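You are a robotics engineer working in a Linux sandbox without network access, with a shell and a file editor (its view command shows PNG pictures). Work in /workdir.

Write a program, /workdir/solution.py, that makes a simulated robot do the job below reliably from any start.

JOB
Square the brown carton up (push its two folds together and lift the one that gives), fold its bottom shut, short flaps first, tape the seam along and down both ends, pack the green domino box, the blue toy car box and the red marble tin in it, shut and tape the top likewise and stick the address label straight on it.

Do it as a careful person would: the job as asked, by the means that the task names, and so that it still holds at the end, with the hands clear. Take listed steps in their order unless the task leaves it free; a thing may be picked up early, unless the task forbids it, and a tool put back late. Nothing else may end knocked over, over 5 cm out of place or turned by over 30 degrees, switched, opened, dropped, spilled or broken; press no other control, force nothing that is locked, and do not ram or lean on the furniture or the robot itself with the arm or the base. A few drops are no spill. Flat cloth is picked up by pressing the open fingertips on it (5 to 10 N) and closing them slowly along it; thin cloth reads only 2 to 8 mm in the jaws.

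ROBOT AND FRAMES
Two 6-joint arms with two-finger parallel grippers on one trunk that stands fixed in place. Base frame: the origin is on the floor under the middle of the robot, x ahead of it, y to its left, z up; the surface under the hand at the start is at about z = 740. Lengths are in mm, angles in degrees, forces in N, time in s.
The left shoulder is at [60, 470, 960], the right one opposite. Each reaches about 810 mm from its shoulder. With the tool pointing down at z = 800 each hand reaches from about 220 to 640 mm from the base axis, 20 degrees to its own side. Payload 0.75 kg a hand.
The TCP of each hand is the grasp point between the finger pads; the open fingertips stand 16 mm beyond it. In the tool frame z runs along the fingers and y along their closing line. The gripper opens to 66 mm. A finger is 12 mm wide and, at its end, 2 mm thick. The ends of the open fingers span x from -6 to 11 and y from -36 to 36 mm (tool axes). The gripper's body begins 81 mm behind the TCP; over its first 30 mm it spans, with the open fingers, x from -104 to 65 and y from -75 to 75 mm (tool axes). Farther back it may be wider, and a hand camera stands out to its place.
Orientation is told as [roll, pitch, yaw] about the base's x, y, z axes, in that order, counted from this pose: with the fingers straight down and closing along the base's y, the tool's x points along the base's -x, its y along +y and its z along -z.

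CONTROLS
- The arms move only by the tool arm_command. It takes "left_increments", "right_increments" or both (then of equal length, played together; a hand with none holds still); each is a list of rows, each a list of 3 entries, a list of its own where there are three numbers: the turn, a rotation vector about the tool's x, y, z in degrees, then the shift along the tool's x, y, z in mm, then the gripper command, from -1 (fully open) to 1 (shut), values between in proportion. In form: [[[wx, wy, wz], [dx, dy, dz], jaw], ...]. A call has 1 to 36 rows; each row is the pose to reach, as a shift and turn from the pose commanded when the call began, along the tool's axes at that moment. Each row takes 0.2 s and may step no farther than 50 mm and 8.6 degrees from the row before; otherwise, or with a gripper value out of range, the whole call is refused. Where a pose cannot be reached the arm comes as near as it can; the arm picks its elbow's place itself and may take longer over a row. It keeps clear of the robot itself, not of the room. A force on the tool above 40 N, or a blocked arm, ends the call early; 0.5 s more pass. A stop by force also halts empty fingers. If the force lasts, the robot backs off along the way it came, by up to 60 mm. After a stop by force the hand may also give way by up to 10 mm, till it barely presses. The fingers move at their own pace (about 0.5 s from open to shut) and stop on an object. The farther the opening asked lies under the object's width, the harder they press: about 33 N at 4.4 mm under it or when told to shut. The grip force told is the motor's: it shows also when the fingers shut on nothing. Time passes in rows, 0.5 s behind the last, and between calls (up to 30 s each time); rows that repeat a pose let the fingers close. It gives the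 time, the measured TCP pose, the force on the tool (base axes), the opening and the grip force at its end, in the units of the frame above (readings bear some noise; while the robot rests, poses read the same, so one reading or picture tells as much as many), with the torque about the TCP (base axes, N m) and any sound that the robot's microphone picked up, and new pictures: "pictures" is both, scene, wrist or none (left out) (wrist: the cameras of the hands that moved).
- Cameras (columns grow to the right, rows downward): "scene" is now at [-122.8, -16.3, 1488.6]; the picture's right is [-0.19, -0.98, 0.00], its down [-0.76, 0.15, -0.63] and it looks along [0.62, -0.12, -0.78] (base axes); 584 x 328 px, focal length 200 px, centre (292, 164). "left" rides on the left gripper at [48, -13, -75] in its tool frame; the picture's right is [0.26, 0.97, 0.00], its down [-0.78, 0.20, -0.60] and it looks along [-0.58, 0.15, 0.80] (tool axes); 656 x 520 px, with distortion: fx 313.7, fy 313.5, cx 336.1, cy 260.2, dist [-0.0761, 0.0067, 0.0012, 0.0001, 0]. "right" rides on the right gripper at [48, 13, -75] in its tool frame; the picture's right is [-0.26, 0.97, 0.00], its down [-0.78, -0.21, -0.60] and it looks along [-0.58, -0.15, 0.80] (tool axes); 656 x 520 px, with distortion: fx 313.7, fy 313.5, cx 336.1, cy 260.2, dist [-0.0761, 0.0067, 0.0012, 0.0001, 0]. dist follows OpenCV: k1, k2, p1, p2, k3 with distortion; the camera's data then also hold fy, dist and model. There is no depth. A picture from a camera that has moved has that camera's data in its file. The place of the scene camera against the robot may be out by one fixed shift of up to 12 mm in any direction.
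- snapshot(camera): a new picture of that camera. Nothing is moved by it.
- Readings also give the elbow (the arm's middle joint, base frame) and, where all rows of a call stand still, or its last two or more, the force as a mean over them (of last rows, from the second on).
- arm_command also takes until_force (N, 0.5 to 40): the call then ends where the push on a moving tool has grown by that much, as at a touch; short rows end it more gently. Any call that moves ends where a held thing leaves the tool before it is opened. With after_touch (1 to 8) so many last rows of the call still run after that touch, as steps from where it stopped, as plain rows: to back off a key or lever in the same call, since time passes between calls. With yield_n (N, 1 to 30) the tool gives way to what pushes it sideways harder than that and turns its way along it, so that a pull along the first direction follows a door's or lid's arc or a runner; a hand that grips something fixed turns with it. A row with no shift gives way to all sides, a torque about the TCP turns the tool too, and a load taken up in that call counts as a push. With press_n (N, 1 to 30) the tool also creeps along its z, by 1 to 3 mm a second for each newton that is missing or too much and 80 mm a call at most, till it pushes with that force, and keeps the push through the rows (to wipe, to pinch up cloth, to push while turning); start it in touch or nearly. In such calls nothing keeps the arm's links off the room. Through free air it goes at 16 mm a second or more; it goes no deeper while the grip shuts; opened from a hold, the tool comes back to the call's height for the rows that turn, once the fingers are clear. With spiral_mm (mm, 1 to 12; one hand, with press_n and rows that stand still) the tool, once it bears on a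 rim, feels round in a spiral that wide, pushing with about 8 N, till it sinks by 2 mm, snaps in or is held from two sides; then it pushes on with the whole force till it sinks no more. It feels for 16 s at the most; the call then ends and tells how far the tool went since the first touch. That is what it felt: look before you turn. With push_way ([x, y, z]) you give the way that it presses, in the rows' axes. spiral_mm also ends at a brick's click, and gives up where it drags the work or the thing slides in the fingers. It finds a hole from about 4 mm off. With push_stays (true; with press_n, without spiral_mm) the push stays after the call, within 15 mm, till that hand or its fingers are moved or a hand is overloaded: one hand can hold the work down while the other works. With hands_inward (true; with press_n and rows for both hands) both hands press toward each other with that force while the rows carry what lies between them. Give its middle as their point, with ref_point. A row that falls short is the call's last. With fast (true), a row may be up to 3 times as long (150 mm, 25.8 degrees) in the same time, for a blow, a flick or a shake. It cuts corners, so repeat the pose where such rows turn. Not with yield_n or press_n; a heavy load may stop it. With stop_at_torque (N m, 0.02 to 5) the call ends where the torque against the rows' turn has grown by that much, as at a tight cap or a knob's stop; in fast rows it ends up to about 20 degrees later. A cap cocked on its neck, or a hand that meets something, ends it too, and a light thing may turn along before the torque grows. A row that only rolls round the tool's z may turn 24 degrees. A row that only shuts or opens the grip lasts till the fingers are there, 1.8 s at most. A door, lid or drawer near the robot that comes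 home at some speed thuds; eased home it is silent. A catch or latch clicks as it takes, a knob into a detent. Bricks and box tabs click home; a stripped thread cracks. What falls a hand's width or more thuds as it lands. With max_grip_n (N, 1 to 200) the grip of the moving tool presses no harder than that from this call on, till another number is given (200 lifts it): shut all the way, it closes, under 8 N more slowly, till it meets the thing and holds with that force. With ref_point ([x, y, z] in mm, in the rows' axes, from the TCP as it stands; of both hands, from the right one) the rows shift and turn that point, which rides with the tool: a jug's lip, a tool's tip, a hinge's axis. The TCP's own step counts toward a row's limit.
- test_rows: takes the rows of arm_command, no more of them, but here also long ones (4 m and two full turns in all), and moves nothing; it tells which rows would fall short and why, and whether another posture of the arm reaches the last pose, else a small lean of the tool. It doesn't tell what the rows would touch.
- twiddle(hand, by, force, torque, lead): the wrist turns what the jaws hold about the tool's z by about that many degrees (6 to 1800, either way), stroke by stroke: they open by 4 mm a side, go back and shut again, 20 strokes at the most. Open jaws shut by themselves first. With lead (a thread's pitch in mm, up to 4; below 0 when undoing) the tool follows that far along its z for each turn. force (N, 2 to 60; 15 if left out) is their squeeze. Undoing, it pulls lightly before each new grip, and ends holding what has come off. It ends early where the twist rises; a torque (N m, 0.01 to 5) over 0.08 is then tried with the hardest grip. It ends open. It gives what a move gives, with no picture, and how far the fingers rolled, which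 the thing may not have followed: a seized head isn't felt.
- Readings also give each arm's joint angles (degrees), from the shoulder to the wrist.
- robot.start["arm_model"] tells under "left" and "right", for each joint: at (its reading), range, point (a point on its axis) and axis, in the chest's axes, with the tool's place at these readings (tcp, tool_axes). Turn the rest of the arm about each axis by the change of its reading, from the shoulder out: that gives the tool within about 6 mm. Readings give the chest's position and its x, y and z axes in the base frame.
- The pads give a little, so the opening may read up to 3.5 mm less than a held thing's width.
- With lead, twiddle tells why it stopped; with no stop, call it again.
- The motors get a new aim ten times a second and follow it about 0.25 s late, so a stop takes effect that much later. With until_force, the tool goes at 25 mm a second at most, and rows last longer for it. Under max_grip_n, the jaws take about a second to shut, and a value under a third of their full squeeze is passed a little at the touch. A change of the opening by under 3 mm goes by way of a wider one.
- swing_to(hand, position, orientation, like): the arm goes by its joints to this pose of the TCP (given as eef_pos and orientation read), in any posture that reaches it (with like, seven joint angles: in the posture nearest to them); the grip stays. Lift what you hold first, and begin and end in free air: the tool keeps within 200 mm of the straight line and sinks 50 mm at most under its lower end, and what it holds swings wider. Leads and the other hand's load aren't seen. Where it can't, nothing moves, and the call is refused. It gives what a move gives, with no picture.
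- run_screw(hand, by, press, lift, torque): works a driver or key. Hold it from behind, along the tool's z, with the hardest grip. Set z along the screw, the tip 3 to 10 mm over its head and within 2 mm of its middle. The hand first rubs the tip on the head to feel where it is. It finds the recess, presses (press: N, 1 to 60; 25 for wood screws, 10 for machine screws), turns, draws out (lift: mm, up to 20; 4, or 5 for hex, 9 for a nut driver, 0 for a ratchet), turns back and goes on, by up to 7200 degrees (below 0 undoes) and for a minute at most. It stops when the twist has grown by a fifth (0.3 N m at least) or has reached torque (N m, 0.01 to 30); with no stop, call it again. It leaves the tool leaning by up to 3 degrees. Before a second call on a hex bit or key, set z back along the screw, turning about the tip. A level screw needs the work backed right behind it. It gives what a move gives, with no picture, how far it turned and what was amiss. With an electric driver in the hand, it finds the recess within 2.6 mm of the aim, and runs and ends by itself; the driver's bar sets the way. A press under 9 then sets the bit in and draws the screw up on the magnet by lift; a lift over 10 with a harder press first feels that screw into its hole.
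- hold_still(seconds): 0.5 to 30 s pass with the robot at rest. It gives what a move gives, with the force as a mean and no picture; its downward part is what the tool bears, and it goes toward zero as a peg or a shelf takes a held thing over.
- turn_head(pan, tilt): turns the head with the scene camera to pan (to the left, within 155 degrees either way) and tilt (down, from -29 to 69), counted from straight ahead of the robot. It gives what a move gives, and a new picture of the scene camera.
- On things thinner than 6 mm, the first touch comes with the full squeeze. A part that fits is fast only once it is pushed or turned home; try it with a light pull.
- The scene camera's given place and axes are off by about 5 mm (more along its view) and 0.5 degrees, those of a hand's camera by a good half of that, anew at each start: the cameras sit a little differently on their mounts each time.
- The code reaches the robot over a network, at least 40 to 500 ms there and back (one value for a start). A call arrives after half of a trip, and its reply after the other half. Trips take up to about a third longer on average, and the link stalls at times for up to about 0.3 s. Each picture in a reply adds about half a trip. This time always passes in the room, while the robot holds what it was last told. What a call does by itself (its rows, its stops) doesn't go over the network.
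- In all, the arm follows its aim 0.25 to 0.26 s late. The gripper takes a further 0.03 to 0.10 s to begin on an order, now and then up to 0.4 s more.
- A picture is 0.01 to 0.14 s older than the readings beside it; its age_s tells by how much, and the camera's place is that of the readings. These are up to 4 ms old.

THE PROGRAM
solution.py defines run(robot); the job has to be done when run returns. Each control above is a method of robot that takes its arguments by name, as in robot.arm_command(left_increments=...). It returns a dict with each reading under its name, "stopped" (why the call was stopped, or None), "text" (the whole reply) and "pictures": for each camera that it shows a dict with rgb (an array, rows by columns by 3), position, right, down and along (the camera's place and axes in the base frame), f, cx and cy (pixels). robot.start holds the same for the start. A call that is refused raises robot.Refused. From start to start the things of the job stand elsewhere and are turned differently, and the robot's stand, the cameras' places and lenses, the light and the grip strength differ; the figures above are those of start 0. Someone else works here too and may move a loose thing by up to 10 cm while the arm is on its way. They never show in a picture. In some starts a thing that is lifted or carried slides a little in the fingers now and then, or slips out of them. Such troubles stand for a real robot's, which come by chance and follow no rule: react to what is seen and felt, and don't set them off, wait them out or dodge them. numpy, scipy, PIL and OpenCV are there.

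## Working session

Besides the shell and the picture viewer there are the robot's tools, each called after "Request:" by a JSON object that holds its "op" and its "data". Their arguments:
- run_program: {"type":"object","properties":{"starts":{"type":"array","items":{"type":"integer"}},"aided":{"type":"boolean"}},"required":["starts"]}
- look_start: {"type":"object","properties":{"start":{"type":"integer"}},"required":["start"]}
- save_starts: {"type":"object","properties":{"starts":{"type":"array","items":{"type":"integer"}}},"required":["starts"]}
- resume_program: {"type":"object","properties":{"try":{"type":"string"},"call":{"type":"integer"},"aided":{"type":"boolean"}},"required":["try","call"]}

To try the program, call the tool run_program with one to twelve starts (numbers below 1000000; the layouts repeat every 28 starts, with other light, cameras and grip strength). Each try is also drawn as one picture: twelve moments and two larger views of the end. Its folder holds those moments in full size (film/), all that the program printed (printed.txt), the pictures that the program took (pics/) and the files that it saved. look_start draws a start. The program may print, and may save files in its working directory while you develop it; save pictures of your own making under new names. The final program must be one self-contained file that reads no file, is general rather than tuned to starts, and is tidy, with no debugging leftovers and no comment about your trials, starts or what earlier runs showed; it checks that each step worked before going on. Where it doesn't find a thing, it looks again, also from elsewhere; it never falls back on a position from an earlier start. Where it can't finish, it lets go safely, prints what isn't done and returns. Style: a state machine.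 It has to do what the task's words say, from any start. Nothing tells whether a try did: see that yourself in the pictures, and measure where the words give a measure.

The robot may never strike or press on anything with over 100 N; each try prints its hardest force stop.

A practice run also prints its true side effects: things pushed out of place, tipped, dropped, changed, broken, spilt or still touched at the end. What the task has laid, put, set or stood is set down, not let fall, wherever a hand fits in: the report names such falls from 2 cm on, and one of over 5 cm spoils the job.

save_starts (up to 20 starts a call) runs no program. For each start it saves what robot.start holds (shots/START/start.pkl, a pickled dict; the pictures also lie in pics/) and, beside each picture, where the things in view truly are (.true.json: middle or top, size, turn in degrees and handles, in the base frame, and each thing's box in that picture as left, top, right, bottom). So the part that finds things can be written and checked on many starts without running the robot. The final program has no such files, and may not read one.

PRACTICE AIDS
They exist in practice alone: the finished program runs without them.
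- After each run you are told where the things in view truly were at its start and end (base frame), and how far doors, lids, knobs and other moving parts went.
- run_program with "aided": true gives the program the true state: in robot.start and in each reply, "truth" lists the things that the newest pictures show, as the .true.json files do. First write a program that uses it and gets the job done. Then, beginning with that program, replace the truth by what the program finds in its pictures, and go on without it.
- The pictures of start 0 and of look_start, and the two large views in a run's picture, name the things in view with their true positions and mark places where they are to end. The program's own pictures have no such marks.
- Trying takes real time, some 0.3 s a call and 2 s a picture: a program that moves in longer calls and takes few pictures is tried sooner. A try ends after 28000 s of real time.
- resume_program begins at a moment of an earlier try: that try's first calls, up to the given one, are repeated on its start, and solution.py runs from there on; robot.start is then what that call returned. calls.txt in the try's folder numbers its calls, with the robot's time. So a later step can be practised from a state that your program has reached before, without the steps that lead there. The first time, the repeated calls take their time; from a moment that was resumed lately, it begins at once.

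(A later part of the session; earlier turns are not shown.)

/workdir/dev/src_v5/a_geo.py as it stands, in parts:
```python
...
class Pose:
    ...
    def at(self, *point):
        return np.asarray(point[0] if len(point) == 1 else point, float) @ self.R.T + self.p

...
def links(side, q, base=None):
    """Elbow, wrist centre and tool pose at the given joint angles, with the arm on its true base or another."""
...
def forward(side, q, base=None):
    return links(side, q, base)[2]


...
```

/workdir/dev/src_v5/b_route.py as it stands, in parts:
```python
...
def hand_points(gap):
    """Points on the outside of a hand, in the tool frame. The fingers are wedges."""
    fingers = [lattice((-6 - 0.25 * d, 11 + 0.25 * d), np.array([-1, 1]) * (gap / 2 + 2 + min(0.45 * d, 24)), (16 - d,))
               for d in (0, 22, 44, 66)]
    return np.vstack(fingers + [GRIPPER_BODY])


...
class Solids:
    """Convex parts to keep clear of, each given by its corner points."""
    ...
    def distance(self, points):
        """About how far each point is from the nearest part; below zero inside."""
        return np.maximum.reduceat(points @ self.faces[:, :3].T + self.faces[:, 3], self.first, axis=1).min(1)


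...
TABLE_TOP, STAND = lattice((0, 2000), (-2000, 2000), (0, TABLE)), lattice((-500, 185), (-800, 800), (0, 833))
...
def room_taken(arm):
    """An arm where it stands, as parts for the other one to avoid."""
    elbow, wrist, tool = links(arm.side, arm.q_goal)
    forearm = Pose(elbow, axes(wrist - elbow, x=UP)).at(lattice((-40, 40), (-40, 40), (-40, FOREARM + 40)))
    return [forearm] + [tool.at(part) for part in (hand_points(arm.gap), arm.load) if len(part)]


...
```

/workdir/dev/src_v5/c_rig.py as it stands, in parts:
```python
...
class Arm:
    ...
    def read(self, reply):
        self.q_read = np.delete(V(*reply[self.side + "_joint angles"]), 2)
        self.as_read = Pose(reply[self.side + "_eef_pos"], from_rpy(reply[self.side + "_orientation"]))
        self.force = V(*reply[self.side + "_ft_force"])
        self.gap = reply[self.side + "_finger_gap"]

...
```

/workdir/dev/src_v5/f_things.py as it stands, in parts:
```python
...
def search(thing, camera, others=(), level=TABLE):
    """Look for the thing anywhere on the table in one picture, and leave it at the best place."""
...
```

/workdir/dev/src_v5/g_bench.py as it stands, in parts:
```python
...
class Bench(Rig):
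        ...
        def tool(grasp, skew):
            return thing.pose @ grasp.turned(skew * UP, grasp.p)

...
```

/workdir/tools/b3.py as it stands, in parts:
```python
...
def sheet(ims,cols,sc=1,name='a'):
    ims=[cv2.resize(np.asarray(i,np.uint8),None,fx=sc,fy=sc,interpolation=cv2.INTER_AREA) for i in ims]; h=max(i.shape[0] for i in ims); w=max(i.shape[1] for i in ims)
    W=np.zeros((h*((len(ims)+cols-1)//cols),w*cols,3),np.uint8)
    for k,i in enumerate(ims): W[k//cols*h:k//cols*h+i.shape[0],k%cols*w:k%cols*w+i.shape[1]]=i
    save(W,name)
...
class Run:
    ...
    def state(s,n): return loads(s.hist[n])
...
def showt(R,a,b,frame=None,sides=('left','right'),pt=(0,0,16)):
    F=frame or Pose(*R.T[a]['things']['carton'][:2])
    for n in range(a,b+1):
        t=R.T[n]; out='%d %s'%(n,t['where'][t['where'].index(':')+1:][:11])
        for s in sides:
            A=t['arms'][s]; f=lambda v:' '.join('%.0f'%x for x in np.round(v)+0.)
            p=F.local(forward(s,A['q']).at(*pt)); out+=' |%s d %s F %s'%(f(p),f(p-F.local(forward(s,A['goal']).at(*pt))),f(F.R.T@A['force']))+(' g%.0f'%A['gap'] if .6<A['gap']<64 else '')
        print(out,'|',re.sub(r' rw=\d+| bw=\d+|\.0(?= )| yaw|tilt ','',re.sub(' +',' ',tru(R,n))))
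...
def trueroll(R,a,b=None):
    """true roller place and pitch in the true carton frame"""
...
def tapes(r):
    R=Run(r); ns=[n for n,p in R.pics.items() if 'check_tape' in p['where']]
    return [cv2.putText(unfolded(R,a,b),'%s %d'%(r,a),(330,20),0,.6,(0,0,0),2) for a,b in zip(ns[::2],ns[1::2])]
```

```bash
cd /workdir && W=170 tools/log 082 0 7 8 2 14 | grep -v "== \(make_room\|loosen\|square\|stand_up\|fold_bottom\|fold_sides\|hold_shut\|fetch_gun\|check_tape\|check_packed\)" | cut -c1-150
```

```text
04:23:21
-- 082_start0
#91 t186 ! square:1536 lift_fold>move stopped in row 6 (left hand): the force on the tool passed its limit at 40 N
square: stopped in row 6 (left hand): the force on the tool passed its limit at 40 N
#91 t186 == recover [423 -69] -75 [9] | [454 -164 749] -75 tilt 2 lw=80
#93 t190 ! recover:1976 back_off>move stopped in row 9 (left hand): the arm was blocked (hand on something outside)
recover: stopped in row 9 (left hand): the arm was blocked (hand on something outside)
#93 t190 == recover [423 -69] -75 [9] | [436 -137 764] -74 tilt 7 lw=75
#104 t207 confirm carton q0.91 s0.85 d [31 -3 0] [0 0 1] [22]
#159 t330 ! fold_bottom_ends:1692 pinch_ends>move stopped in row 4 (left hand): the held thing left the tool
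#162 t332 ! fold_bottom_ends:1692 pinch_ends>move stopped in row 1 (right hand): the held thing left the tool
#163 t333 ! fold_bottom_ends:1692 pinch_ends>move stopped (right hand): the held thing left the tool
#164 t334 ! fold_bottom_ends:1692 pinch_ends>move stopped (left hand): the held thing left the tool
#201 t420 confirm carton q0.87 s0.74 d [0 -11 0] [0 0 0] [4 95 95 90 90]
#215 t456 == tape [384 -72] -36 [4 95 95 90 90] | [329 -137 876] -35 bb=90 bt=-3 fb=90 ft=7 lb=98 lw=88 rb=97
#241 t512 ! tape:1833 roll>move heard: snap
#258 t551 confirm carton q0.78 s0.88 d [1 10 0] [0 0 1] [3 95 95 90 90]
#258 t551 confirm carton q0.75 s0.84 d [1 10 0] [0 0 1] [3 95 95 42 89]
#262 t564 -> turn_over 0.6 0.6 0.6 0.6 0.6 0.6 0.6 0.6 0.6 0.6 0.9 0.8 0.8 0.7 0.8 0.8 0.8 0.8 0.8 0.8 0.8 0.8 0.8 0.8 0.8 0.8
#262 t564 == turn_over [391 -65] -35 [3 95 95 90 90] | [333 -131 876] -35 bb=90 bt=1 fb=90 ft=2 lb=94 lw=88 rb=97
#279 t616 confirm carton q0.87 s0.85 d [9 3 0] [0 0 -1] [-1 -1 2 -1 5]
#279 t616 == pack [397 -74] -41 [-1 -1 2 -1 5] | [336 -137 792] 140 bb=90 bt=1 fb=90 lb=92 lw=88 rb=93
#308 t676 -> inspect green 0.085/1 dom [-34 -42 25] 0/0
#313 t682 == pack [398 -75] -41 [-1 -1 3 -1 5] | [336 -137 792] 140 bb=90 bt=1 fb=90 lb=90 lw=88 rb=90
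#341 t733 -> inspect blue 0.114/0.9 dom [-33 -46 25] -1/0 toy [-10 15 27] 0/0
#346 t740 == pack [395 -78] -41 [-1 -1 2 -1 3] | [334 -140 792] 140 bb=90 fb=90 lb=90 lw=88 rb=90
#373 t785 -> inspect red 0.007/1 dom [-33 -46 25] -1/0 toy [-6 13 27] -1/0 mar [-88 52 33] 0/0
#378 t791 == fold_top [395 -77] -41 [-1 -1 3 -2 3] | [334 -140 792] 140 bb=90 fb=90 lb=90 lw=88 rb=90
#385 t816 ! fold_top:1723 pinch_ends>move stopped in row 4 (right hand): the held thing left the tool
#439 t940 == tape [391 -84] -42 [-1 95 95 90 90] | [333 -146 792] 140 bb=90 bt=90 fb=90 ft=90 lb=90 lt=91 lw=88 rb=90 rt=90
#486 t1043 -> stick_label 0.5 0.6 0.6 0.6 0.6 0.6 0.5 0.6 0.5 0.6 1 0.9 0.9 nan nan nan nan 0.8 0.8 0.8 0.8 0.8 0.8 0.8 0.8 0.7 dom [-33 -46 25] -1/0 
#486 t1043 == stick_label [394 -84] -41 [-1 95 95 90 90] | [333 -146 792] 140 bb=90 bt=90 fb=90 ft=90 lb=90 lt=91 lw=88 rb=90 rt=90
#515 t1116 == check_label [394 -84] -41 [-1 95 95 90 90] | [333 -147 792] 140 bb=90 bt=90 fb=90 ft=90 lb=90 lt=91 lw=88 rb=90 rt=90
#519 t1123 -> done dom [-33 -46 25] -1/0 toy [-5 13 27] -1/0 mar [-86 52 33] 0/0 lab [-5 -3 105] 0/1
#519 t1123 end
-- 082_start7
#86 t204 confirm carton q0.85 s0.72 d [-4 11 0] [0 0 0] [85]
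#102 t248 confirm carton q0.91 s0.85 d [4 -12 0] [0 0 1] [84]
#122 t308 ! fold_bottom_ends:1692 pinch_ends>move stopped in row 4 (left hand): the held thing left the tool
#125 t313 ! fold_bottom_ends:1692 pinch_ends>move stopped in row 1 (left hand): the held thing left the tool
#126 t314 ! fold_bottom_ends:1692 pinch_ends>move stopped (left hand): the held thing left the tool
#127 t315 ! fold_bottom_ends:1692 pinch_ends>move stopped (right hand): the held thing left the tool
#128 t316 ! fold_bottom_ends:1692 pinch_ends>move stopped in row 1 (left hand): the held thing left the tool
#132 t321 ! fold_bottom_ends:1692 pinch_ends>move stopped in row 1 (left hand): the held thing left the tool
#167 t416 confirm carton q0.87 s0.76 d [-2 -10 0] [0 0 -1] [0 95 95 90 90]
#181 t455 == tape [381 -70] -38 [0 95 95 90 90] | [328 -138 876] -38 bb=91 bt=-2 fb=91 ft=5 lb=106 lw=89 rb=103
#207 t515 ! tape:1833 roll>move heard: snap
#227 t569 -> turn_over 0.6 0.6 0.7 0.7 0.7 0.7 0.7 0.7 0.7 0.6 0.7 0.6 0.6 0.7 0.7 0.7 0.7 0.7 0.8 0.7 0.8 0.8 0.8 0.7 0.7 0.8
#227 t569 == turn_over [386 -67] -37 [1 95 95 90 90] | [329 -137 876] -37 bb=91 bt=-1 fb=91 ft=2 lb=100 lw=89 rb=101
#245 t631 == pack [393 -70] -40 [0 0 2 -1 4] | [333 -138 792] 139 bb=91 fb=91 lb=97 lw=89 rb=97
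#270 t692 -> inspect green 0.073/1 dom [-31 -47 26] 2/0
#275 t700 == pack [393 -72] -40 [0 0 3 0 5] | [333 -138 792] 139 bb=90 fb=90 lb=91 lw=89 rb=90
#280 t713 has_moved toy car box q0.98 s0.72 d [36 71 0] [0 0 -4] err [6 17 0]
#283 t721 confirm toy car box q1.00 s0.98 d [7 16 0] [0 0 -1] err [-2 0 0]
#307 t776 -> inspect blue 0.110/1 dom [-32 -46 25] 2/0 toy [-11 13 27] 0/0
#312 t784 == pack [389 -76] -40 [0 0 2 0 4] | [330 -142 792] 139 bb=90 fb=90 lb=90 lw=89 rb=90
#314 t789 confirm marble tin q0.66 s1.00 d [0 0 0] [0 0 6] err [-2 -1 0]
#323 t810 confirm marble tin q0.98 s0.80 d [-4 0 2] [0 5 0] err [3 0 0]
#335 t831 -> inspect red 0.010/1 dom [-32 -46 25] 2/0 toy [-5 9 27] 2/0 mar [-86 52 33] 0/0
#340 t838 == fold_top [390 -76] -40 [0 -1 3 -1 5] | [330 -142 792] 139 bb=90 fb=90 lb=90 lw=89 rb=90
#347 t866 ! fold_top:1723 pinch_ends>move stopped in row 4 (right hand): the held thing left the tool
#397 t998 == tape [383 -79] -42 [-2 95 95 90 90] | [326 -147 792] 139 bb=90 bt=90 fb=90 ft=90 lb=90 lt=94 lw=89 rb=90 rt=90
#424 t1060 ! tape:1834 roll>move heard: snap
#443 t1111 -> stick_label 0.6 0.7 0.7 0.7 0.6 0.7 0.6 0.6 0.6 0.6 0.7 0.8 0.8 nan nan nan nan nan 0.8 0.8 0.8 0.8 0.8 0.7 0.7 0.6 dom [-32 -46 25] 1/0
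#443 t1111 == stick_label [387 -80] -42 [0 95 95 90 90] | [327 -147 792] 139 bb=90 bt=90 fb=90 ft=90 lb=90 lt=94 lw=89 rb=90 rt=90
#472 t1197 == check_label [387 -80] -42 [0 95 95 90 90] | [327 -147 792] 139 bb=90 bt=90 fb=90 ft=90 lb=90 lt=94 lw=89 rb=90 rt=90
#476 t1205 -> done dom [-32 -46 25] 1/0 toy [-5 9 27] 2/0 mar [-86 54 33] 0/0 lab [-3 -4 105] -1/0
#476 t1205 end
-- 082_start8
#86 t185 ! square:1536 lift_fold>move stopped in row 6 (left hand): the force on the tool passed its limit at 40 N
square: stopped in row 6 (left hand): the force on the tool passed its limit at 40 N
#86 t185 == recover [386 -126] -91 [9] | [390 -222 749] -93 tilt 1 lw=77
#97 t204 confirm carton q0.88 s0.80 d [49 10 0] [0 0 0] [25]
#112 t228 confirm carton q0.70 s0.80 d [-4 2 0] [0 0 1] [87]
#196 t448 == tape [382 -69] -37 [0 95 95 90 90] | [330 -136 876] -37 bb=91 bt=-2 fb=91 ft=5 lb=100 lw=89 rb=98 rt=0
#222 t502 ! tape:1833 roll>move heard: snap
#242 t557 -> turn_over 0.6 0.6 0.7 0.7 0.7 0.7 0.7 0.7 0.7 0.6 0.7 0.6 0.6 0.7 0.7 0.7 0.7 0.7 0.7 0.7 0.8 0.8 0.8 0.6 0.6 0.6
#242 t557 == turn_over [388 -65] -37 [1 95 95 90 90] | [332 -133 876] -37 bb=91 bt=1 fb=90 ft=2 lb=96 lw=89 rb=98 rt=0
#259 t610 == pack [393 -71] -41 [0 0 2 0 5] | [334 -136 792] 139 bb=90 bt=1 fb=90 lb=93 lw=89 rb=94
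#265 t621 has_moved domino box q0.12 s0.78 d [-1 -45 0] [0 0 26] err [-60 10 0]
#268 t626 confirm domino box q1.00 s0.93 d [-62 -62 0] [0 0 1] err [1 0 0]
#294 t682 -> inspect green 0.113/0.9 dom [-30 -45 25] 1/0
#299 t689 == pack [393 -71] -40 [0 0 3 0 5] | [334 -136 792] 139 bb=90 bt=1 fb=90 lb=90 lw=89 rb=90
#323 t739 -> inspect blue 0.112/0.9 dom [-30 -50 25] 1/0 toy [-10 12 27] 1/0
#328 t746 == pack [392 -72] -41 [0 0 2 0 4] | [334 -136 792] 139 bb=90 bt=1 fb=90 lb=90 lw=89 rb=90
#351 t788 -> inspect red 0.010/1 dom [-30 -50 25] 1/0 toy [-7 10 27] 2/0 mar [-86 52 33] 0/0
#356 t794 == fold_top [393 -71] -41 [0 0 3 0 5] | [334 -136 792] 139 bb=90 bt=1 fb=90 lb=90 lw=89 rb=90
#411 t941 == tape [390 -72] -41 [-1 95 95 90 90] | [333 -137 792] 139 bb=90 bt=90 fb=90 ft=90 lb=90 lt=90 lw=90 rb=90 rt=90
#436 t992 ! tape:1832 roll>move heard: snap, rip
#437 t994 ! tape:1833 roll>move heard: snap
#457 t1048 -> stick_label 0.6 0.7 0.6 0.7 0.6 0.7 0.7 0.7 0.6 0.6 0.9 0.8 0.8 nan nan nan nan 0.7 0.7 0.8 0.8 0.7 0.8 0.8 0.7 0.7 dom [-28 -50 25] 1/0
#457 t1048 == stick_label [391 -72] -41 [-1 95 95 90 90] | [333 -137 792] 139 bb=90 bt=90 fb=90 ft=90 lb=90 lt=90 lw=90 rb=90 rt=90
#485 t1123 == check_label [391 -72] -41 [-1 95 95 90 90] | [333 -137 792] 139 bb=90 bt=90 fb=90 ft=90 lb=90 lt=90 lw=90 rb=90 rt=90
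#489 t1131 -> done dom [-28 -50 25] 1/0 toy [-6 10 27] 2/0 mar [-84 53 33] 0/0 lab [-3 -3 105] 3/0
#489 t1131 end
-- 082_start2
#90 t190 confirm carton q0.88 s0.83 d [-14 3 0] [0 0 0] [83]
#106 t230 confirm carton q0.92 s0.88 d [12 -5 0] [0 0 0] [82]
#164 t371 confirm carton q0.85 s0.94 d [-2 3 0] [0 0 -5] [2 39 50 -2 3]
#190 t442 confirm carton q0.81 s0.77 d [-1 -11 0] [0 0 -1] [-1 95 95 90 90]
#203 t476 == tape [379 -72] -39 [-1 95 95 90 90] | [322 -142 876] -39 bb=91 bt=-2 fb=91 ft=6 lb=98 lw=89 rb=99
#229 t531 ! tape:1833 roll>move heard: snap
#250 t589 -> turn_over 0.5 0.6 0.6 0.6 0.6 0.6 0.6 0.6 0.6 0.6 0.9 0.9 0.9 0.7 0.8 0.8 0.8 0.8 0.8 0.8 0.8 0.8 0.8 0.8 0.8 0.8
#250 t589 == turn_over [385 -67] -38 [0 95 95 90 90] | [326 -139 876] -39 bb=91 bt=1 fb=90 ft=2 lb=95 lw=89 rb=97
#267 t643 == pack [392 -71] -41 [0 1 2 0 5] | [330 -141 792] 138 bb=90 bt=1 fb=90 ft=-0 lb=92 lw=89 rb=93
#291 t694 -> inspect green 0.082/1 dom [-35 -45 25] 4/0
#296 t701 == pack [393 -72] -41 [0 0 2 -1 5] | [330 -142 792] 138 bb=90 bt=1 fb=90 ft=-0 lb=90 lw=89 rb=90
#322 t757 -> inspect blue 0.109/1 dom [-34 -48 25] 2/0 toy [-13 13 27] 2/0
#327 t764 == pack [391 -75] -41 [0 0 1 -1 3] | [328 -145 792] 138 bb=90 fb=90 ft=-0 lb=90 lw=89 rb=90
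#338 t786 confirm marble tin q0.95 s0.79 d [-5 0 1] [0 6 0] err [3 -4 0]
#350 t804 -> inspect red 0.008/1 dom [-34 -48 25] 2/0 toy [-6 8 27] 6/0 mar [-87 43 33] 0/0
#355 t811 == fold_top [391 -75] -41 [0 0 2 -1 3] | [328 -145 792] 138 bb=90 fb=90 ft=-0 lb=90 lw=89 rb=90
#410 t960 == tape [386 -78] -42 [-1 95 95 90 90] | [326 -147 792] 138 bb=90 bt=90 fb=90 ft=90 lb=90 lt=90 lw=90 rb=90 rt=90
#437 t1014 ! tape:1833 roll>move heard: snap
#458 t1070 -> stick_label 0.6 0.6 0.6 0.6 0.6 0.6 0.6 0.6 0.6 0.6 0.9 0.8 0.8 nan nan nan nan 0.8 0.8 0.8 0.8 0.8 0.8 0.8 0.8 0.7 dom [-31 -48 25] 3/0
#458 t1070 == stick_label [388 -78] -41 [0 95 95 90 90] | [326 -147 792] 138 bb=90 bt=90 fb=90 ft=90 lb=90 lt=90 lw=90 rb=90 rt=90
#487 t1144 == check_label [388 -78] -41 [0 95 95 90 90] | [326 -148 792] 138 bb=90 bt=90 fb=90 ft=90 lb=90 lt=90 lw=90 rb=90 rt=90
#491 t1152 -> done dom [-31 -48 25] 3/0 toy [-4 7 27] 7/0 mar [-83 43 33] 0/0 lab [-2 -6 105] 2/0
#491 t1152 end
-- 082_start14
#60 t140 confirm carton q0.95 s0.87 d [-16 2 0] [0 0 -1] [2]
#71 t156 confirm carton q0.96 s0.87 d [-11 0 0] [0 0 0] [2]
#106 t214 confirm carton q0.81 s0.76 d [4 9 0] [0 0 -2] [90]
#122 t255 confirm carton q0.89 s0.81 d [-4 -11 0] [0 0 2] [83]
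#151 t330 confirm carton q0.86 s0.91 d [-2 1 0] [0 0 -5] [2 40 49 -1 2]
#177 t402 confirm carton q0.93 s0.77 d [-1 -10 0] [0 0 0] [0 95 95 90 90]
#192 t440 == tape [403 -74] -40 [0 95 95 90 90] | [338 -139 876] -40 bb=91 bt=-2 fb=91 ft=4 lb=102 lw=90 rb=102 rt=1
#218 t495 ! tape:1833 roll>move heard: snap
#239 t554 -> turn_over 0.6 0.6 0.6 0.6 0.6 0.6 0.6 0.6 0.6 0.6 0.9 0.9 0.9 0.7 0.7 0.7 0.8 0.8 0.8 0.7 0.8 0.8 0.8 0.7 0.7 0.7
#239 t554 == turn_over [408 -70] -40 [0 95 95 90 90] | [341 -138 876] -40 bb=91 bt=-1 fb=91 ft=2 lb=95 lw=90 rb=96 rt=0
#258 t609 == pack [415 -70] -41 [0 1 0 0 4] | [346 -136 792] 139 bb=90 fb=90 ft=-1 lb=93 lw=90 rb=93 rt=0
#282 t659 -> inspect green 0.074/1 dom [-32 -45 25] -1/0
#287 t666 == pack [416 -71] -41 [0 0 1 -2 3] | [347 -137 792] 139 bb=90 fb=90 ft=-1 lb=90 lw=90 rb=90 rt=0
#293 t680 has_moved toy car box q1.00 s0.98 d [-70 -30 0] [0 0 0] err [4 6 0]
#305 t706 confirm toy car box q0.74 s0.81 d [1 0 1] [0 -6 0] err [10 6 -2]
#319 t734 -> inspect blue 0.108/1 dom [-32 -45 25] -1/0 toy [-11 16 27] -8/0
#324 t741 == pack [413 -74] -41 [0 1 0 -2 3] | [344 -140 792] 139 bb=90 bt=-1 fb=90 ft=-1 lb=90 lw=90 rb=90 rt=0
#347 t783 -> inspect red 0.006/1 dom [-32 -45 25] -1/0 toy [-9 15 27] -9/0 mar [-88 54 33] 0/0
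#352 t789 == fold_top [413 -74] -41 [0 0 1 -1 3] | [344 -140 792] 139 bb=90 bt=-1 fb=90 ft=-1 lb=90 lw=90 rb=90 rt=0
#361 t818 ! fold_top:1723 pinch_ends>move stopped in row 4 (right hand): the held thing left the tool
#413 t946 == tape [407 -78] -41 [0 95 95 90 90] | [341 -144 792] 139 bb=90 bt=90 fb=90 ft=90 lb=90 lt=91 lw=90 rb=90 rt=90
#438 t998 ! tape:1833 roll>move heard: snap
#458 t1050 -> stick_label 0.6 0.6 0.6 0.6 0.6 0.6 0.6 0.6 0.6 0.6 1 0.9 0.9 0.7 0.7 0.7 0.7 0.7 0.8 0.8 0.8 0.8 0.8 0.7 0.8 0.7 dom [-30 -46 25] -1/0 
#458 t1050 == stick_label [409 -78] -41 [0 95 95 90 90] | [341 -144 792] 139 bb=90 bt=90 fb=90 ft=90 lb=90 lt=90 lw=90 rb=90 rt=90
#485 t1121 == check_label [409 -78] -41 [0 95 95 90 90] | [341 -144 792] 139 bb=90 bt=90 fb=90 ft=90 lb=90 lt=90 lw=90 rb=90 rt=90
#489 t1128 -> done dom [-30 -46 25] -1/0 toy [-8 14 27] -9/0 mar [-88 54 33] 0/0 lab [-2 -5 105] 0/0
#489 t1128 end
```

```bash
cd /workdir && cat > /tmp/v.py <<'EOF'
exec(open('/workdir/tools/b3.py').read())
ims=tapes('082/25')
for s in (0,7,8): ims+=tapes('082/%d'%s)
sheet(ims,2,0.9)
R=Run('082/0'); showt(R,84,93)
R=Run('082/8'); showt(R,80,87)
EOF
python3 /tmp/v.py
```

```text
84 1536 lift_f |-124 4 2 d 2 4 3 F -9 5 -1 |253 0 35 d 0 0 2 F 18 4 0 | [420 -63 742] -75 0 lw=10
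85 1536 lift_f |-120 1 3 d 1 1 3 F -26 -4 10 |241 3 66 d -11 3 9 F 13 0 1 | [420 -67 742] -74 0 lw=24
86 1536 lift_f |-119 1 2 d -3 1 2 F -31 -5 15 |235 2 81 d -15 2 6 F 7 0 -2 | [420 -69 742] -74 0 lw=30
87 1536 lift_f |-110 0 3 d -2 0 1 F -23 -4 13 |236 -1 96 d -12 -1 3 F 4 -1 -3 | [422 -78 743] -74 1 lw=35
88 1536 lift_f |-97 -2 5 d 1 -2 -1 F -2 2 -3 |237 0 116 d -8 0 4 F 5 -1 -2 | [425 -91 746] -74 1 lw=42
89 1536 lift_f |-74 -1 8 d -1 -1 -3 F -11 -3 0 |233 0 143 d -4 0 2 F 4 -1 -2 | [ 431 -113 749] -74 0 lw=55
90 1536 lift_f |-44 -2 7 d -2 -2 -5 F 0 1 -1 |225 1 163 d -2 1 4 F 3 1 -2 | [ 439 -141 749] -74 0 lw=69
91 1536 lift_f |-18 3 7 d -16 3 -8 F 2 0 3 |222 1 172 d 3 1 4 F 1 -2 -1 | [ 454 -164 749] -75 2 lw=80
92 1976 back_o |-18 5 7 d -1 2 0 F 3 2 0 g20 |222 1 172 d 0 0 0 F 1 -3 -1 | [ 450 -164 749] -74 1 lw=80
93 1976 back_o |-48 -2 38 d -12 -5 -47 F 0 -1 0 g20 |225 2 173 d 4 1 0 F 1 -3 0 | [ 436 -137 764] -74 7 lw=75
80 1536 lift_f |-118 -16 3 d 3 -1 3 F -23 -4 9 |243 4 64 d -8 4 6 F 12 -1 0 | [ 382 -129 742] -89 0 lw=23
81 1536 lift_f |-114 -15 3 d 1 0 4 F -19 -6 5 |241 2 80 d -9 2 5 F 8 -1 -3 | [ 381 -133 744] -90 1 lw=27
82 1536 lift_f |-108 -16 3 d 1 -1 0 F -13 -3 2 |240 1 97 d -7 1 4 F 5 0 -3 | [ 380 -140 745] -90 1 lw=33
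83 1536 lift_f |-95 -19 4 d 3 -4 -2 F 0 5 -4 |240 2 115 d -4 2 3 F 5 0 -2 | [ 379 -153 746] -89 1 lw=40
84 1536 lift_f |-72 -19 6 d 1 -4 -4 F -11 -6 0 |234 1 142 d -3 1 2 F 3 0 -3 | [ 377 -176 748] -90 2 lw=54
85 1536 lift_f |-44 -16 6 d -2 -1 -7 F -3 0 2 |224 1 163 d -3 1 4 F 3 0 -2 | [ 379 -203 748] -90 1 lw=69
86 1536 lift_f |-27 -11 7 d -24 4 -8 F 0 0 4 |222 3 171 d 3 3 3 F 1 3 1 | [ 390 -222 749] -93 1 lw=77
87 1976 back_o |-27 -9 7 d -1 2 0 F 0 1 0 g20 |222 3 171 d 0 0 0 F 0 2 1 | [ 387 -221 748] -93 2 lw=76
```

View /workdir/view/a.png

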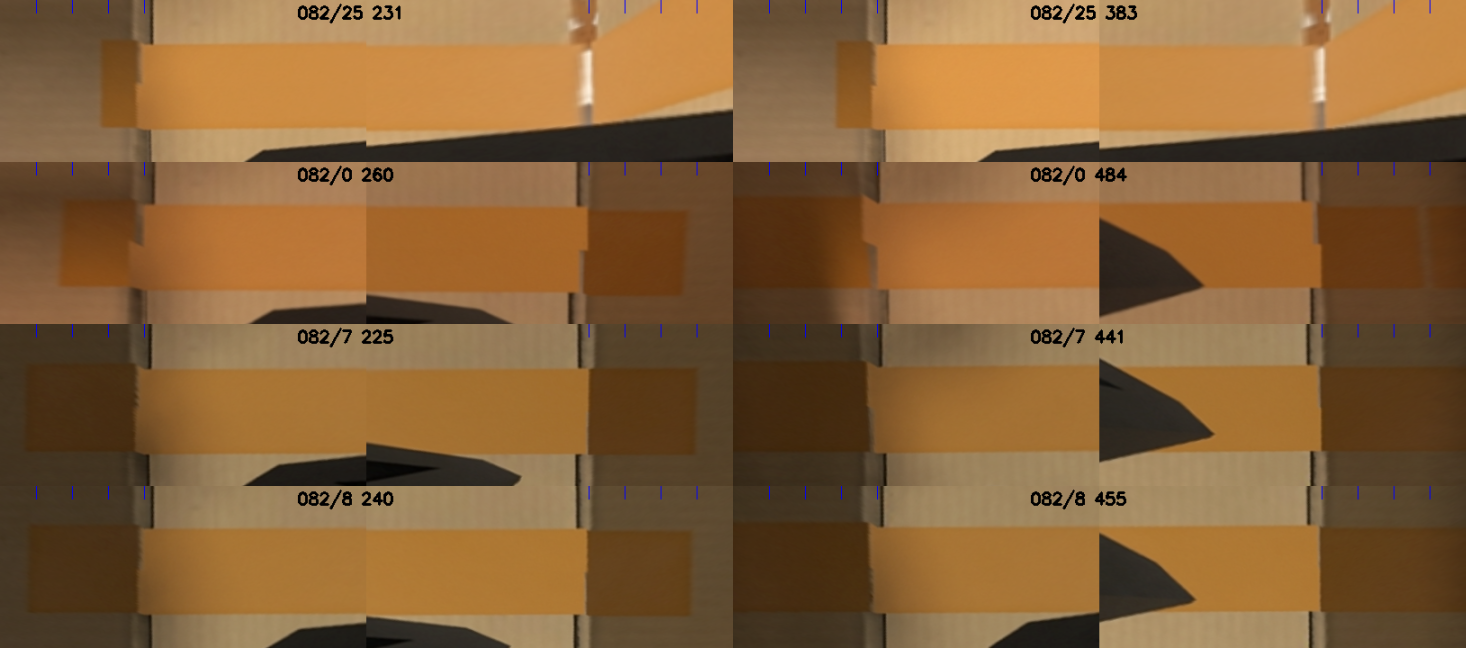

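```bash
cd /workdir && cat > /tmp/v.py <<'EOF'
exec(open('/workdir/tools/b3.py').read())
import io, contextlib
for r in ['082/25','082/0','082/7','082/2','082/14']:
    R=Run(r); print(r)
    for a in [k for k in sorted(R.hist) if R.state(k)['state']=='tape'][:3]:
        f=io.StringIO()
        with contextlib.redirect_stdout(f): trueroll(R,a)
        for l in f.getvalue().split('\n'):
            if re.search(r' 18(28|30|31|32|33|34) ',l): print(re.sub(r'\| read[^|]*','',l).replace(' roll goal',''))
EOF
python3 /tmp/v.py
```

```text
082/25
208 1828 -147 0 0 24 | true -146 -11 -7 26 ax -7 0 | F 10 -7 -5 g22.1
209 1830 -135 0 -3 24 | true -138 -18 -29 35 ax -14 -0 | F -8 3 -6 g23.7 rip
210 1831 -135 0 -20 24 | true -138 -19 -43 35 ax -15 -0 | F -5 1 -1 g23.8
211 1832 -122 0 -39 26 | true -136 -25 -72 40 ax -9 1 | F -12 7 -7 g24.7
212 1833 -122 0 -48 40 | true -144 -23 -69 54 ax -9 2 | F -13 6 -4 g24.7 snap
213 1834 -122 0 -55 56 | true -155 -22 -56 71 ax -7 4 | F -13 7 1 g24.7
282 1828 -147 0 0 28 | true -148 -6 -5 30 ax -5 -0 | F 9 -8 -6 g21.5
284 1830 -135 0 -3 28 | true -137 -10 -22 36 ax -12 -1 | F -13 11 -4 g23.5
285 1831 -135 0 -20 28 | true -139 -13 -40 38 ax -14 -1 | F -5 1 -1 g23.6
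286 1832 -121 0 -39 30 | true -139 -25 -71 44 ax -14 -0 | F -11 8 -5 g24.9
287 1833 -121 0 -48 40 | true -144 -25 -69 54 ax -13 2 | F -12 9 -4 g24.9 snap
288 1834 -121 0 -55 56 | true -161 -24 -58 71 ax -12 5 | F -13 7 1 g25.0
361 1828 -147 0 0 20 | true -143 -5 -9 23 ax -6 0 | F 9 -9 -4 g21.7
362 1830 -135 0 -3 20 | true -137 -21 -38 33 ax -16 -1 | F -11 7 -6 g23.9
363 1831 -135 0 -20 20 | true -140 -24 -53 34 ax -18 -1 | F -5 1 -2 g24.3
364 1832 -121 0 -39 22 | true -140 -39 -81 40 ax -19 1 | F -12 7 -6 g25.6
365 1833 -121 0 -48 40 | true -154 -38 -73 57 ax -17 6 | F -14 8 -3 g25.6 snap
366 1834 -121 0 -55 56 | true -168 -40 -57 74 ax -15 11 | F -13 7 2 g25.7
082/0
237 1828 -147 0 0 20 | true -143 -9 -5 22 ax -5 0 | F 9 -8 -4 g22.0
238 1830 -135 0 -3 20 | true -135 -10 -20 26 ax -8 -1 | F -11 6 -6 g22.6 rip
239 1831 -135 0 -20 20 | true -137 -17 -40 29 ax -12 -1 | F -7 1 0 g22.9 rip
240 1832 -128 0 -39 22 | true -138 -26 -68 34 ax -16 0 | F -14 8 -7 g23.6
241 1833 -128 0 -48 40 | true -141 -26 -68 51 ax -16 3 | F -11 9 -5 g23.6 snap
242 1834 -128 0 -55 56 | true -153 -24 -56 68 ax -14 5 | F -13 7 1 g23.6
460 1828 -147 0 0 28 | true -154 -1 -7 30 ax 2 -0 | F 8 -6 -3 g21.9
461 1830 -135 0 -3 28 | true -142 -3 -21 34 ax -2 -1 | F -12 5 -6 g22.7 rip
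462 1831 -135 0 -20 28 | true -143 -4 -37 34 ax -3 -1 | F -7 0 -2 g22.5
463 1832 -131 0 -39 30 | true -144 -9 -64 39 ax -5 -0 | F -11 4 -6 g23.3 rip, snap, rip
464 1833 -131 0 -48 40 | true -145 -11 -67 48 ax -5 1 | F -11 7 -6 g22.9 rip, snap
465 1834 -131 0 -55 56 | true -156 -6 -58 65 ax -4 1 | F -13 5 -1 g22.9
082/7
203 1828 -147 0 0 20 | true -148 0 -6 22 ax -2 -0 | F 8 -7 -5 g22.1
204 1830 -135 0 -3 20 | true -135 2 -14 25 ax -3 -1 | F -15 7 -6 g22.2 rip
205 1831 -135 0 -20 20 | true -135 2 -37 26 ax -4 -1 | F -8 0 0 g22.5 rip
206 1832 -131 0 -39 22 | true -137 -2 -59 30 ax -5 -1 | F -15 6 -6 g22.6 rip
207 1833 -131 0 -48 40 | true -138 -2 -64 48 ax -6 0 | F -12 8 -5 g22.7 snap
208 1834 -131 0 -55 56 | true -147 0 -56 64 ax -5 -0 | F -11 6 1 g22.7
419 1828 -147 0 0 28 | true -149 -2 -5 30 ax 2 -0 | F 7 -6 -3 g22.0
420 1830 -135 0 -3 28 | true -135 -2 -16 33 ax -1 -1 | F -13 6 -7 g22.0 rip
421 1831 -135 0 -20 28 | true -135 -2 -34 34 ax -2 -1 | F -7 0 -2 g22.0 rip
422 1832 -129 0 -39 30 | true -135 -4 -55 37 ax -2 -1 | F -14 5 -7 g22.9 rip, snap, rip
423 1833 -129 0 -48 40 | true -135 -6 -63 48 ax -2 -0 | F -11 5 -7 g22.9
424 1834 -129 0 -55 56 | true -145 -1 -57 63 ax -3 -1 | F -12 5 -1 g22.9 snap
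082/2
225 1828 -147 0 0 20 | true -148 -7 -4 21 ax 0 0 | F 8 -6 -4 g21.8
226 1830 -135 0 -3 20 | true -135 -5 -13 24 ax -1 -1 | F -14 6 -4 g22.1 rip
227 1831 -135 0 -20 20 | true -135 -6 -36 26 ax -1 -0 | F -8 0 -1 g22.1 rip
228 1832 -131 0 -39 22 | true -135 -5 -58 30 ax -2 -1 | F -14 7 -6 g22.5 rip
229 1833 -131 0 -48 40 | true -136 -6 -65 49 ax -3 -0 | F -10 6 -5 g23.1 snap
230 1834 -131 0 -55 56 | true -147 -1 -57 65 ax -2 -1 | F -10 4 -1 g23.1
432 1828 -147 0 0 28 | true -148 -5 -5 29 ax -0 0 | F 7 -6 -2 g21.7
434 1830 -135 0 -3 28 | true -134 -2 -5 31 ax -1 -1 | F -13 4 -5 g21.8 rip
435 1831 -135 0 -20 28 | true -135 -8 -35 34 ax -4 0 | F -7 0 -1 g22.4 rip
436 1832 -128 0 -39 30 | true -136 -10 -60 40 ax -5 0 | F -14 6 -7 g23.0 rip, snap, rip
437 1833 -128 0 -48 40 | true -137 -9 -64 49 ax -6 0 | F -10 6 -6 g23.0 snap
438 1834 -128 0 -55 56 | true -148 -5 -56 65 ax -5 0 | F -12 5 -1 g23.0
082/14
214 1828 -147 0 0 20 | true -150 -9 -8 22 ax -2 0 | F 8 -7 -3 g21.5
215 1830 -135 0 -3 20 | true -137 -8 -22 27 ax -4 -1 | F -12 6 -6 g22.6 rip
216 1831 -135 0 -20 20 | true -136 -12 -41 28 ax -6 -1 | F -6 0 -1 g22.8 rip
217 1832 -127 0 -39 22 | true -138 -14 -69 34 ax -7 0 | F -13 8 -6 g23.5
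218 1833 -127 0 -48 40 | true -139 -10 -66 51 ax -7 1 | F -10 8 -3 g23.5 snap
219 1834 -127 0 -55 56 | true -156 -7 -59 68 ax -5 1 | F -12 7 1 g23.6
434 1828 -147 0 0 28 | true -156 -11 -6 30 ax -2 0 | F 7 -6 -3 g21.8
435 1830 -135 0 -3 28 | true -144 -13 -23 35 ax -4 -0 | F -12 7 -8 g22.5 rip
436 1831 -135 0 -20 28 | true -144 -13 -42 36 ax -5 -0 | F -5 0 -1 g22.8
437 1832 -125 0 -39 30 | true -142 -13 -66 41 ax -5 -0 | F -12 6 -6 g23.3 rip, snap, rip
438 1833 -125 0 -48 40 | true -146 -14 -67 51 ax -5 1 | F -11 6 -5 g23.3 snap
439 1834 -125 0 -55 56 | true -160 -8 -58 68 ax -5 0 | F -12 6 -2 g23.3
```

```bash
cd /workdir && sed -i "s/' 18(28|30|31|32|33|34) '/' 18(16|18|19) '/; s/\[:3\]:/[:2]:/" /tmp/v.py && python3 /tmp/v.py; grep -n "" solution.py | sed -n '1530,1537p'
```

```text
082/25
196 1816 131 0 13 135 | true 126 5 11 133 ax -6 -2 | F -1 0 -9 g22.3
197 1816 131 0 19 135 | true 125 6 17 133 ax -6 -2 | F 0 0 -8 g22.3
198 1818 118 0 14 130 | true 115 6 11 129 ax -1 -2 | F -9 -8 -6 g22.1
199 1819 112 0 12 120 | true 102 6 11 123 ax -2 -1 | F 7 9 0 g21.8 snap, rip
271 1816 129 0 13 135 | true 122 1 14 134 ax -3 -2 | F 2 2 -7 g22.0
272 1818 117 0 9 130 | true 112 1 12 131 ax 0 -1 | F -2 -1 -6 g21.5
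273 1819 111 0 12 120 | true 101 -2 12 123 ax -0 -0 | F 9 8 2 g21.5 snap, rip
082/0
226 1816 133 0 14 135 | true 122 0 16 135 ax -2 -0 | F 0 0 -8 g22.0 rip
227 1818 118 0 9 130 | true 114 -1 11 131 ax 1 0 | F 8 8 -4 g22.0
228 1819 112 0 13 120 | true 103 -3 11 123 ax -0 2 | F 8 7 1 g22.0
449 1816 133 0 13 130 | true 115 5 14 130 ax 4 0 | F 4 4 -7 g22.0 rip
450 1818 117 0 8 125 | true 103 5 12 127 ax 2 0 | F 7 7 -4 g21.9
451 1819 112 0 13 120 | true 96 1 13 123 ax 1 1 | F 5 7 -1 g21.9
082/7
192 1816 132 0 13 135 | true 121 0 16 135 ax 0 -2 | F 0 0 -8 g22.2 rip
193 1818 118 0 8 130 | true 110 2 13 132 ax -2 -1 | F 8 7 -2 g22.2
194 1819 112 0 12 120 | true 100 -1 12 123 ax -2 -0 | F 8 7 2 g22.1
408 1816 135 0 13 135 | true 126 2 15 135 ax 3 -1 | F 2 2 -9 g22.1
409 1818 118 0 8 130 | true 111 2 11 131 ax 0 -1 | F 6 6 -4 g22.0
410 1819 112 0 13 120 | true 101 -2 12 122 ax -0 0 | F 6 5 0 g22.0 rip
082/2
214 1816 134 0 13 135 | true 122 -2 18 135 ax 3 -1 | F 0 1 -8 g21.8 rip
215 1818 117 0 9 130 | true 111 0 11 130 ax 0 0 | F 7 7 -2 g21.8
216 1819 112 0 12 120 | true 102 -3 11 122 ax -1 1 | F 6 7 1 g21.8
421 1816 134 0 14 135 | true 122 -4 14 135 ax 2 -1 | F 1 1 -8 g21.8 rip
422 1818 117 0 9 130 | true 110 -4 13 131 ax -0 -1 | F 7 6 -3 g21.7
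423 1819 111 0 12 120 | true 102 -8 11 122 ax -0 0 | F 5 6 -1 g21.7
082/14
203 1816 135 0 13 135 | true 119 0 16 135 ax 1 -1 | F 0 1 -8 g21.6 rip
204 1818 118 0 9 130 | true 106 1 11 131 ax -1 0 | F 9 8 -2 g21.5
205 1819 112 0 12 120 | true 97 -3 12 123 ax 0 0 | F 7 8 1 g21.5 rip
422 1816 134 0 13 135 | true 112 -3 13 135 ax 0 -1 | F 2 3 -9 g21.9
423 1816 134 0 19 135 | true 111 -4 21 135 ax 0 -1 | F 0 1 -9 g21.9
424 1818 118 0 15 130 | true 101 -6 12 131 ax -1 0 | F 7 8 -6 g21.8
425 1819 112 0 12 120 | true 89 -4 12 123 ax -2 0 | F 6 6 0 g21.8 rip
1530:        """Raise the fold, and bend the tube on so far that it springs back to square."""
1531:        left, right, start, along = self.left, self.right, self.carton.angles[0], self.carton.pose.R[:, 0]
1532:
1533:        def bend(first, last, push):
1534:            self.move({right: [hands(angle)[right] for angle in np.linspace(first, last, 7)[1:]]}, step=9, push={right: push})
1535:
1536:        hands = self.lift_fold(start, 88, 20, 20)
1537:        if not self.confirm(self.carton, [self.picture()], on_table(15, 8, 15)) or self.carton.angles[0] < 74:
```

```bash
cd /workdir && cat > /tmp/v2.py <<'EOF'
exec(open('/workdir/tools/b3.py').read())
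for r,ns in (('082/0',(88,89,90,91)),('082/8',(83,84,85,86)),('082/7',(82,83,84,85)),('082/2',(86,87,88,89))):
    R=Run(r)
    for n in ns:
        t=R.T[n]; A=t['arms']['left']; e,w,tool=links('left',A['q']); P=tool.at(hand_points(A['gap'])); g=forward('left',A['goal'])
        J=R.state(max(k for k in R.hist if k<n))['job']
        d={th.name:round(Solids(th.room_taken()).distance(P).min()) for th in J['things'] if th.name not in('carton','tape gun','marble tin')}
        print(r,n,t['where'][:22],'q',A['q'].round(),'dq',(A['q']-A['goal']).round(1),'z',P[:,2].min().round(),'stand',Solids([STAND]).distance(P).min().round(),d,A['force'].round())
EOF
python3 /tmp/v2.py; ls runs/082_start0/film | head -20
```

```text
082/0 88 square:1536 lift_fold> q [ 50.  46.  81.  13.  38. -34.] dq [ 0.2  0.2 -0.2  0.   0.3  0. ] z 741.0 stand 121.0 {'domino box': 40, 'toy car box': 124, 'label': 76} [ 1.  3. -3.]
082/0 89 square:1536 lift_fold> q [ 50.  47.  80.  18.  34. -38.] dq [ 0.1  0.3 -0.1 -0.4  0.3  0.3] z 743.0 stand 124.0 {'domino box': 47, 'toy car box': 138, 'label': 76} [-6. 10. -0.]
082/0 90 square:1536 lift_fold> q [ 50.  49.  81.  37.  24. -56.] dq [ 0.1  0.4 -0.  -0.6  0.3  0.4] z 741.0 stand 127.0 {'domino box': 37, 'toy car box': 129, 'label': 86} [ 1.  0. -1.]
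082/0 91 square:1536 lift_fold> q [ 49.  51.  81.  74.  18. -91.] dq [ -0.3  -1.1   0.9 -16.3  -0.9  15.2] z 739.0 stand 133.0 {'domino box': 36, 'toy car box': 125, 'label': 85} [ 1. -2.  3.]
082/8 83 square:1536 lift_fold> q [ 54.  52.  67.  15.  47. -46.] dq [ 0.5  0.3 -0.3 -0.1  0.1  0.1] z 741.0 stand 106.0 {'domino box': 118, 'toy car box': 73, 'label': 30} [ 5. -0. -4.]
082/8 84 square:1536 lift_fold> q [ 55.  54.  66.  20.  43. -49.] dq [ 0.5  0.4 -0.2 -0.5  0.1  0.7] z 742.0 stand 106.0 {'domino box': 128, 'toy car box': 86, 'label': 41} [-6. 12.  0.]
082/8 85 square:1536 lift_fold> q [ 54.  55.  68.  36.  35. -63.] dq [ 0.1  0.5  0.1 -0.2 -0.1 -0. ] z 740.0 stand 108.0 {'domino box': 131, 'toy car box': 98, 'label': 39} [-0.  3.  2.]
082/8 86 square:1536 lift_fold> q [ 53.  57.  68.  53.  31. -79.] dq [ -0.6  -2.    1.2 -16.2   1.1  13.9] z 739.0 stand 113.0 {'domino box': 112, 'toy car box': 102, 'label': 43} [0. 0. 4.]
082/7 82 square:1536 lift_fold> q [ 46.  49.  73.  18.  46. -56.] dq [ 0.4  0.4  0.   0.2 -0.3 -0.2] z 739.0 stand 159.0 {'domino box': 41, 'toy car box': 132, 'label': 50} [ 5.  1. -1.]
082/7 83 square:1536 lift_fold> q [ 46.  50.  72.  25.  43. -61.] dq [ 0.3  0.2  0.  -0.  -0.3 -0.2] z 744.0 stand 161.0 {'domino box': 57, 'toy car box': 143, 'label': 50} [-2.  7. -1.]
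082/7 84 square:1536 lift_fold> q [ 45.  52.  73.  41.  37. -74.] dq [ 0.1  0.4  0.1 -0.9  0.2  0.6] z 740.0 stand 161.0 {'domino box': 55, 'toy car box': 132, 'label': 58} [ 2.  3. -0.]
082/7 85 square:1536 lift_fold> q [  45.   56.   73.   72.   35. -102.] dq [-0.3  0.4  0.3 -0.7 -0.2  0.1] z 738.0 stand 164.0 {'domino box': 69, 'toy car box': 133, 'label': 50} [-5.  8.  0.]
082/2 86 square:1536 lift_fold> q [ 42.  64.  42.  17.  65. -65.] dq [ 0.8  0.3  0.  -0.2 -0.2  0.3] z 739.0 stand 226.0 {'domino box': 34, 'toy car box': 120, 'label': 51} [12. -6. -6.]
082/2 87 square:1536 lift_fold> q [ 41.  63.  45.  23.  61. -69.] dq [ 0.5 -0.   0.8 -0.1 -0.6  0. ] z 742.0 stand 226.0 {'domino box': 29, 'toy car box': 121, 'label': 52} [13. -8. -6.]
082/2 88 square:1536 lift_fold> q [ 39.  63.  50.  37.  55. -79.] dq [ 0.3  0.3  0.4 -0.1 -0.3 -0.1] z 740.0 stand 227.0 {'domino box': 26, 'toy car box': 123, 'label': 52} [12. -7. -6.]
082/2 89 square:1536 lift_fold> q [ 37.  65.  53.  58.  52. -96.] dq [-0.7  0.3  0.6 -0.6 -0.1  0.1] z 738.0 stand 233.0 {'domino box': 20, 'toy car box': 100, 'label': 45} [-5.  6.  2.]
00_0s.png
01_59s.png
02_140s.png
03_208s.png
04_304s.png
05_425s.png
06_582s.png
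07_650s.png
08_766s.png
09_845s.png
10_946s.png
11_1123s.png
```

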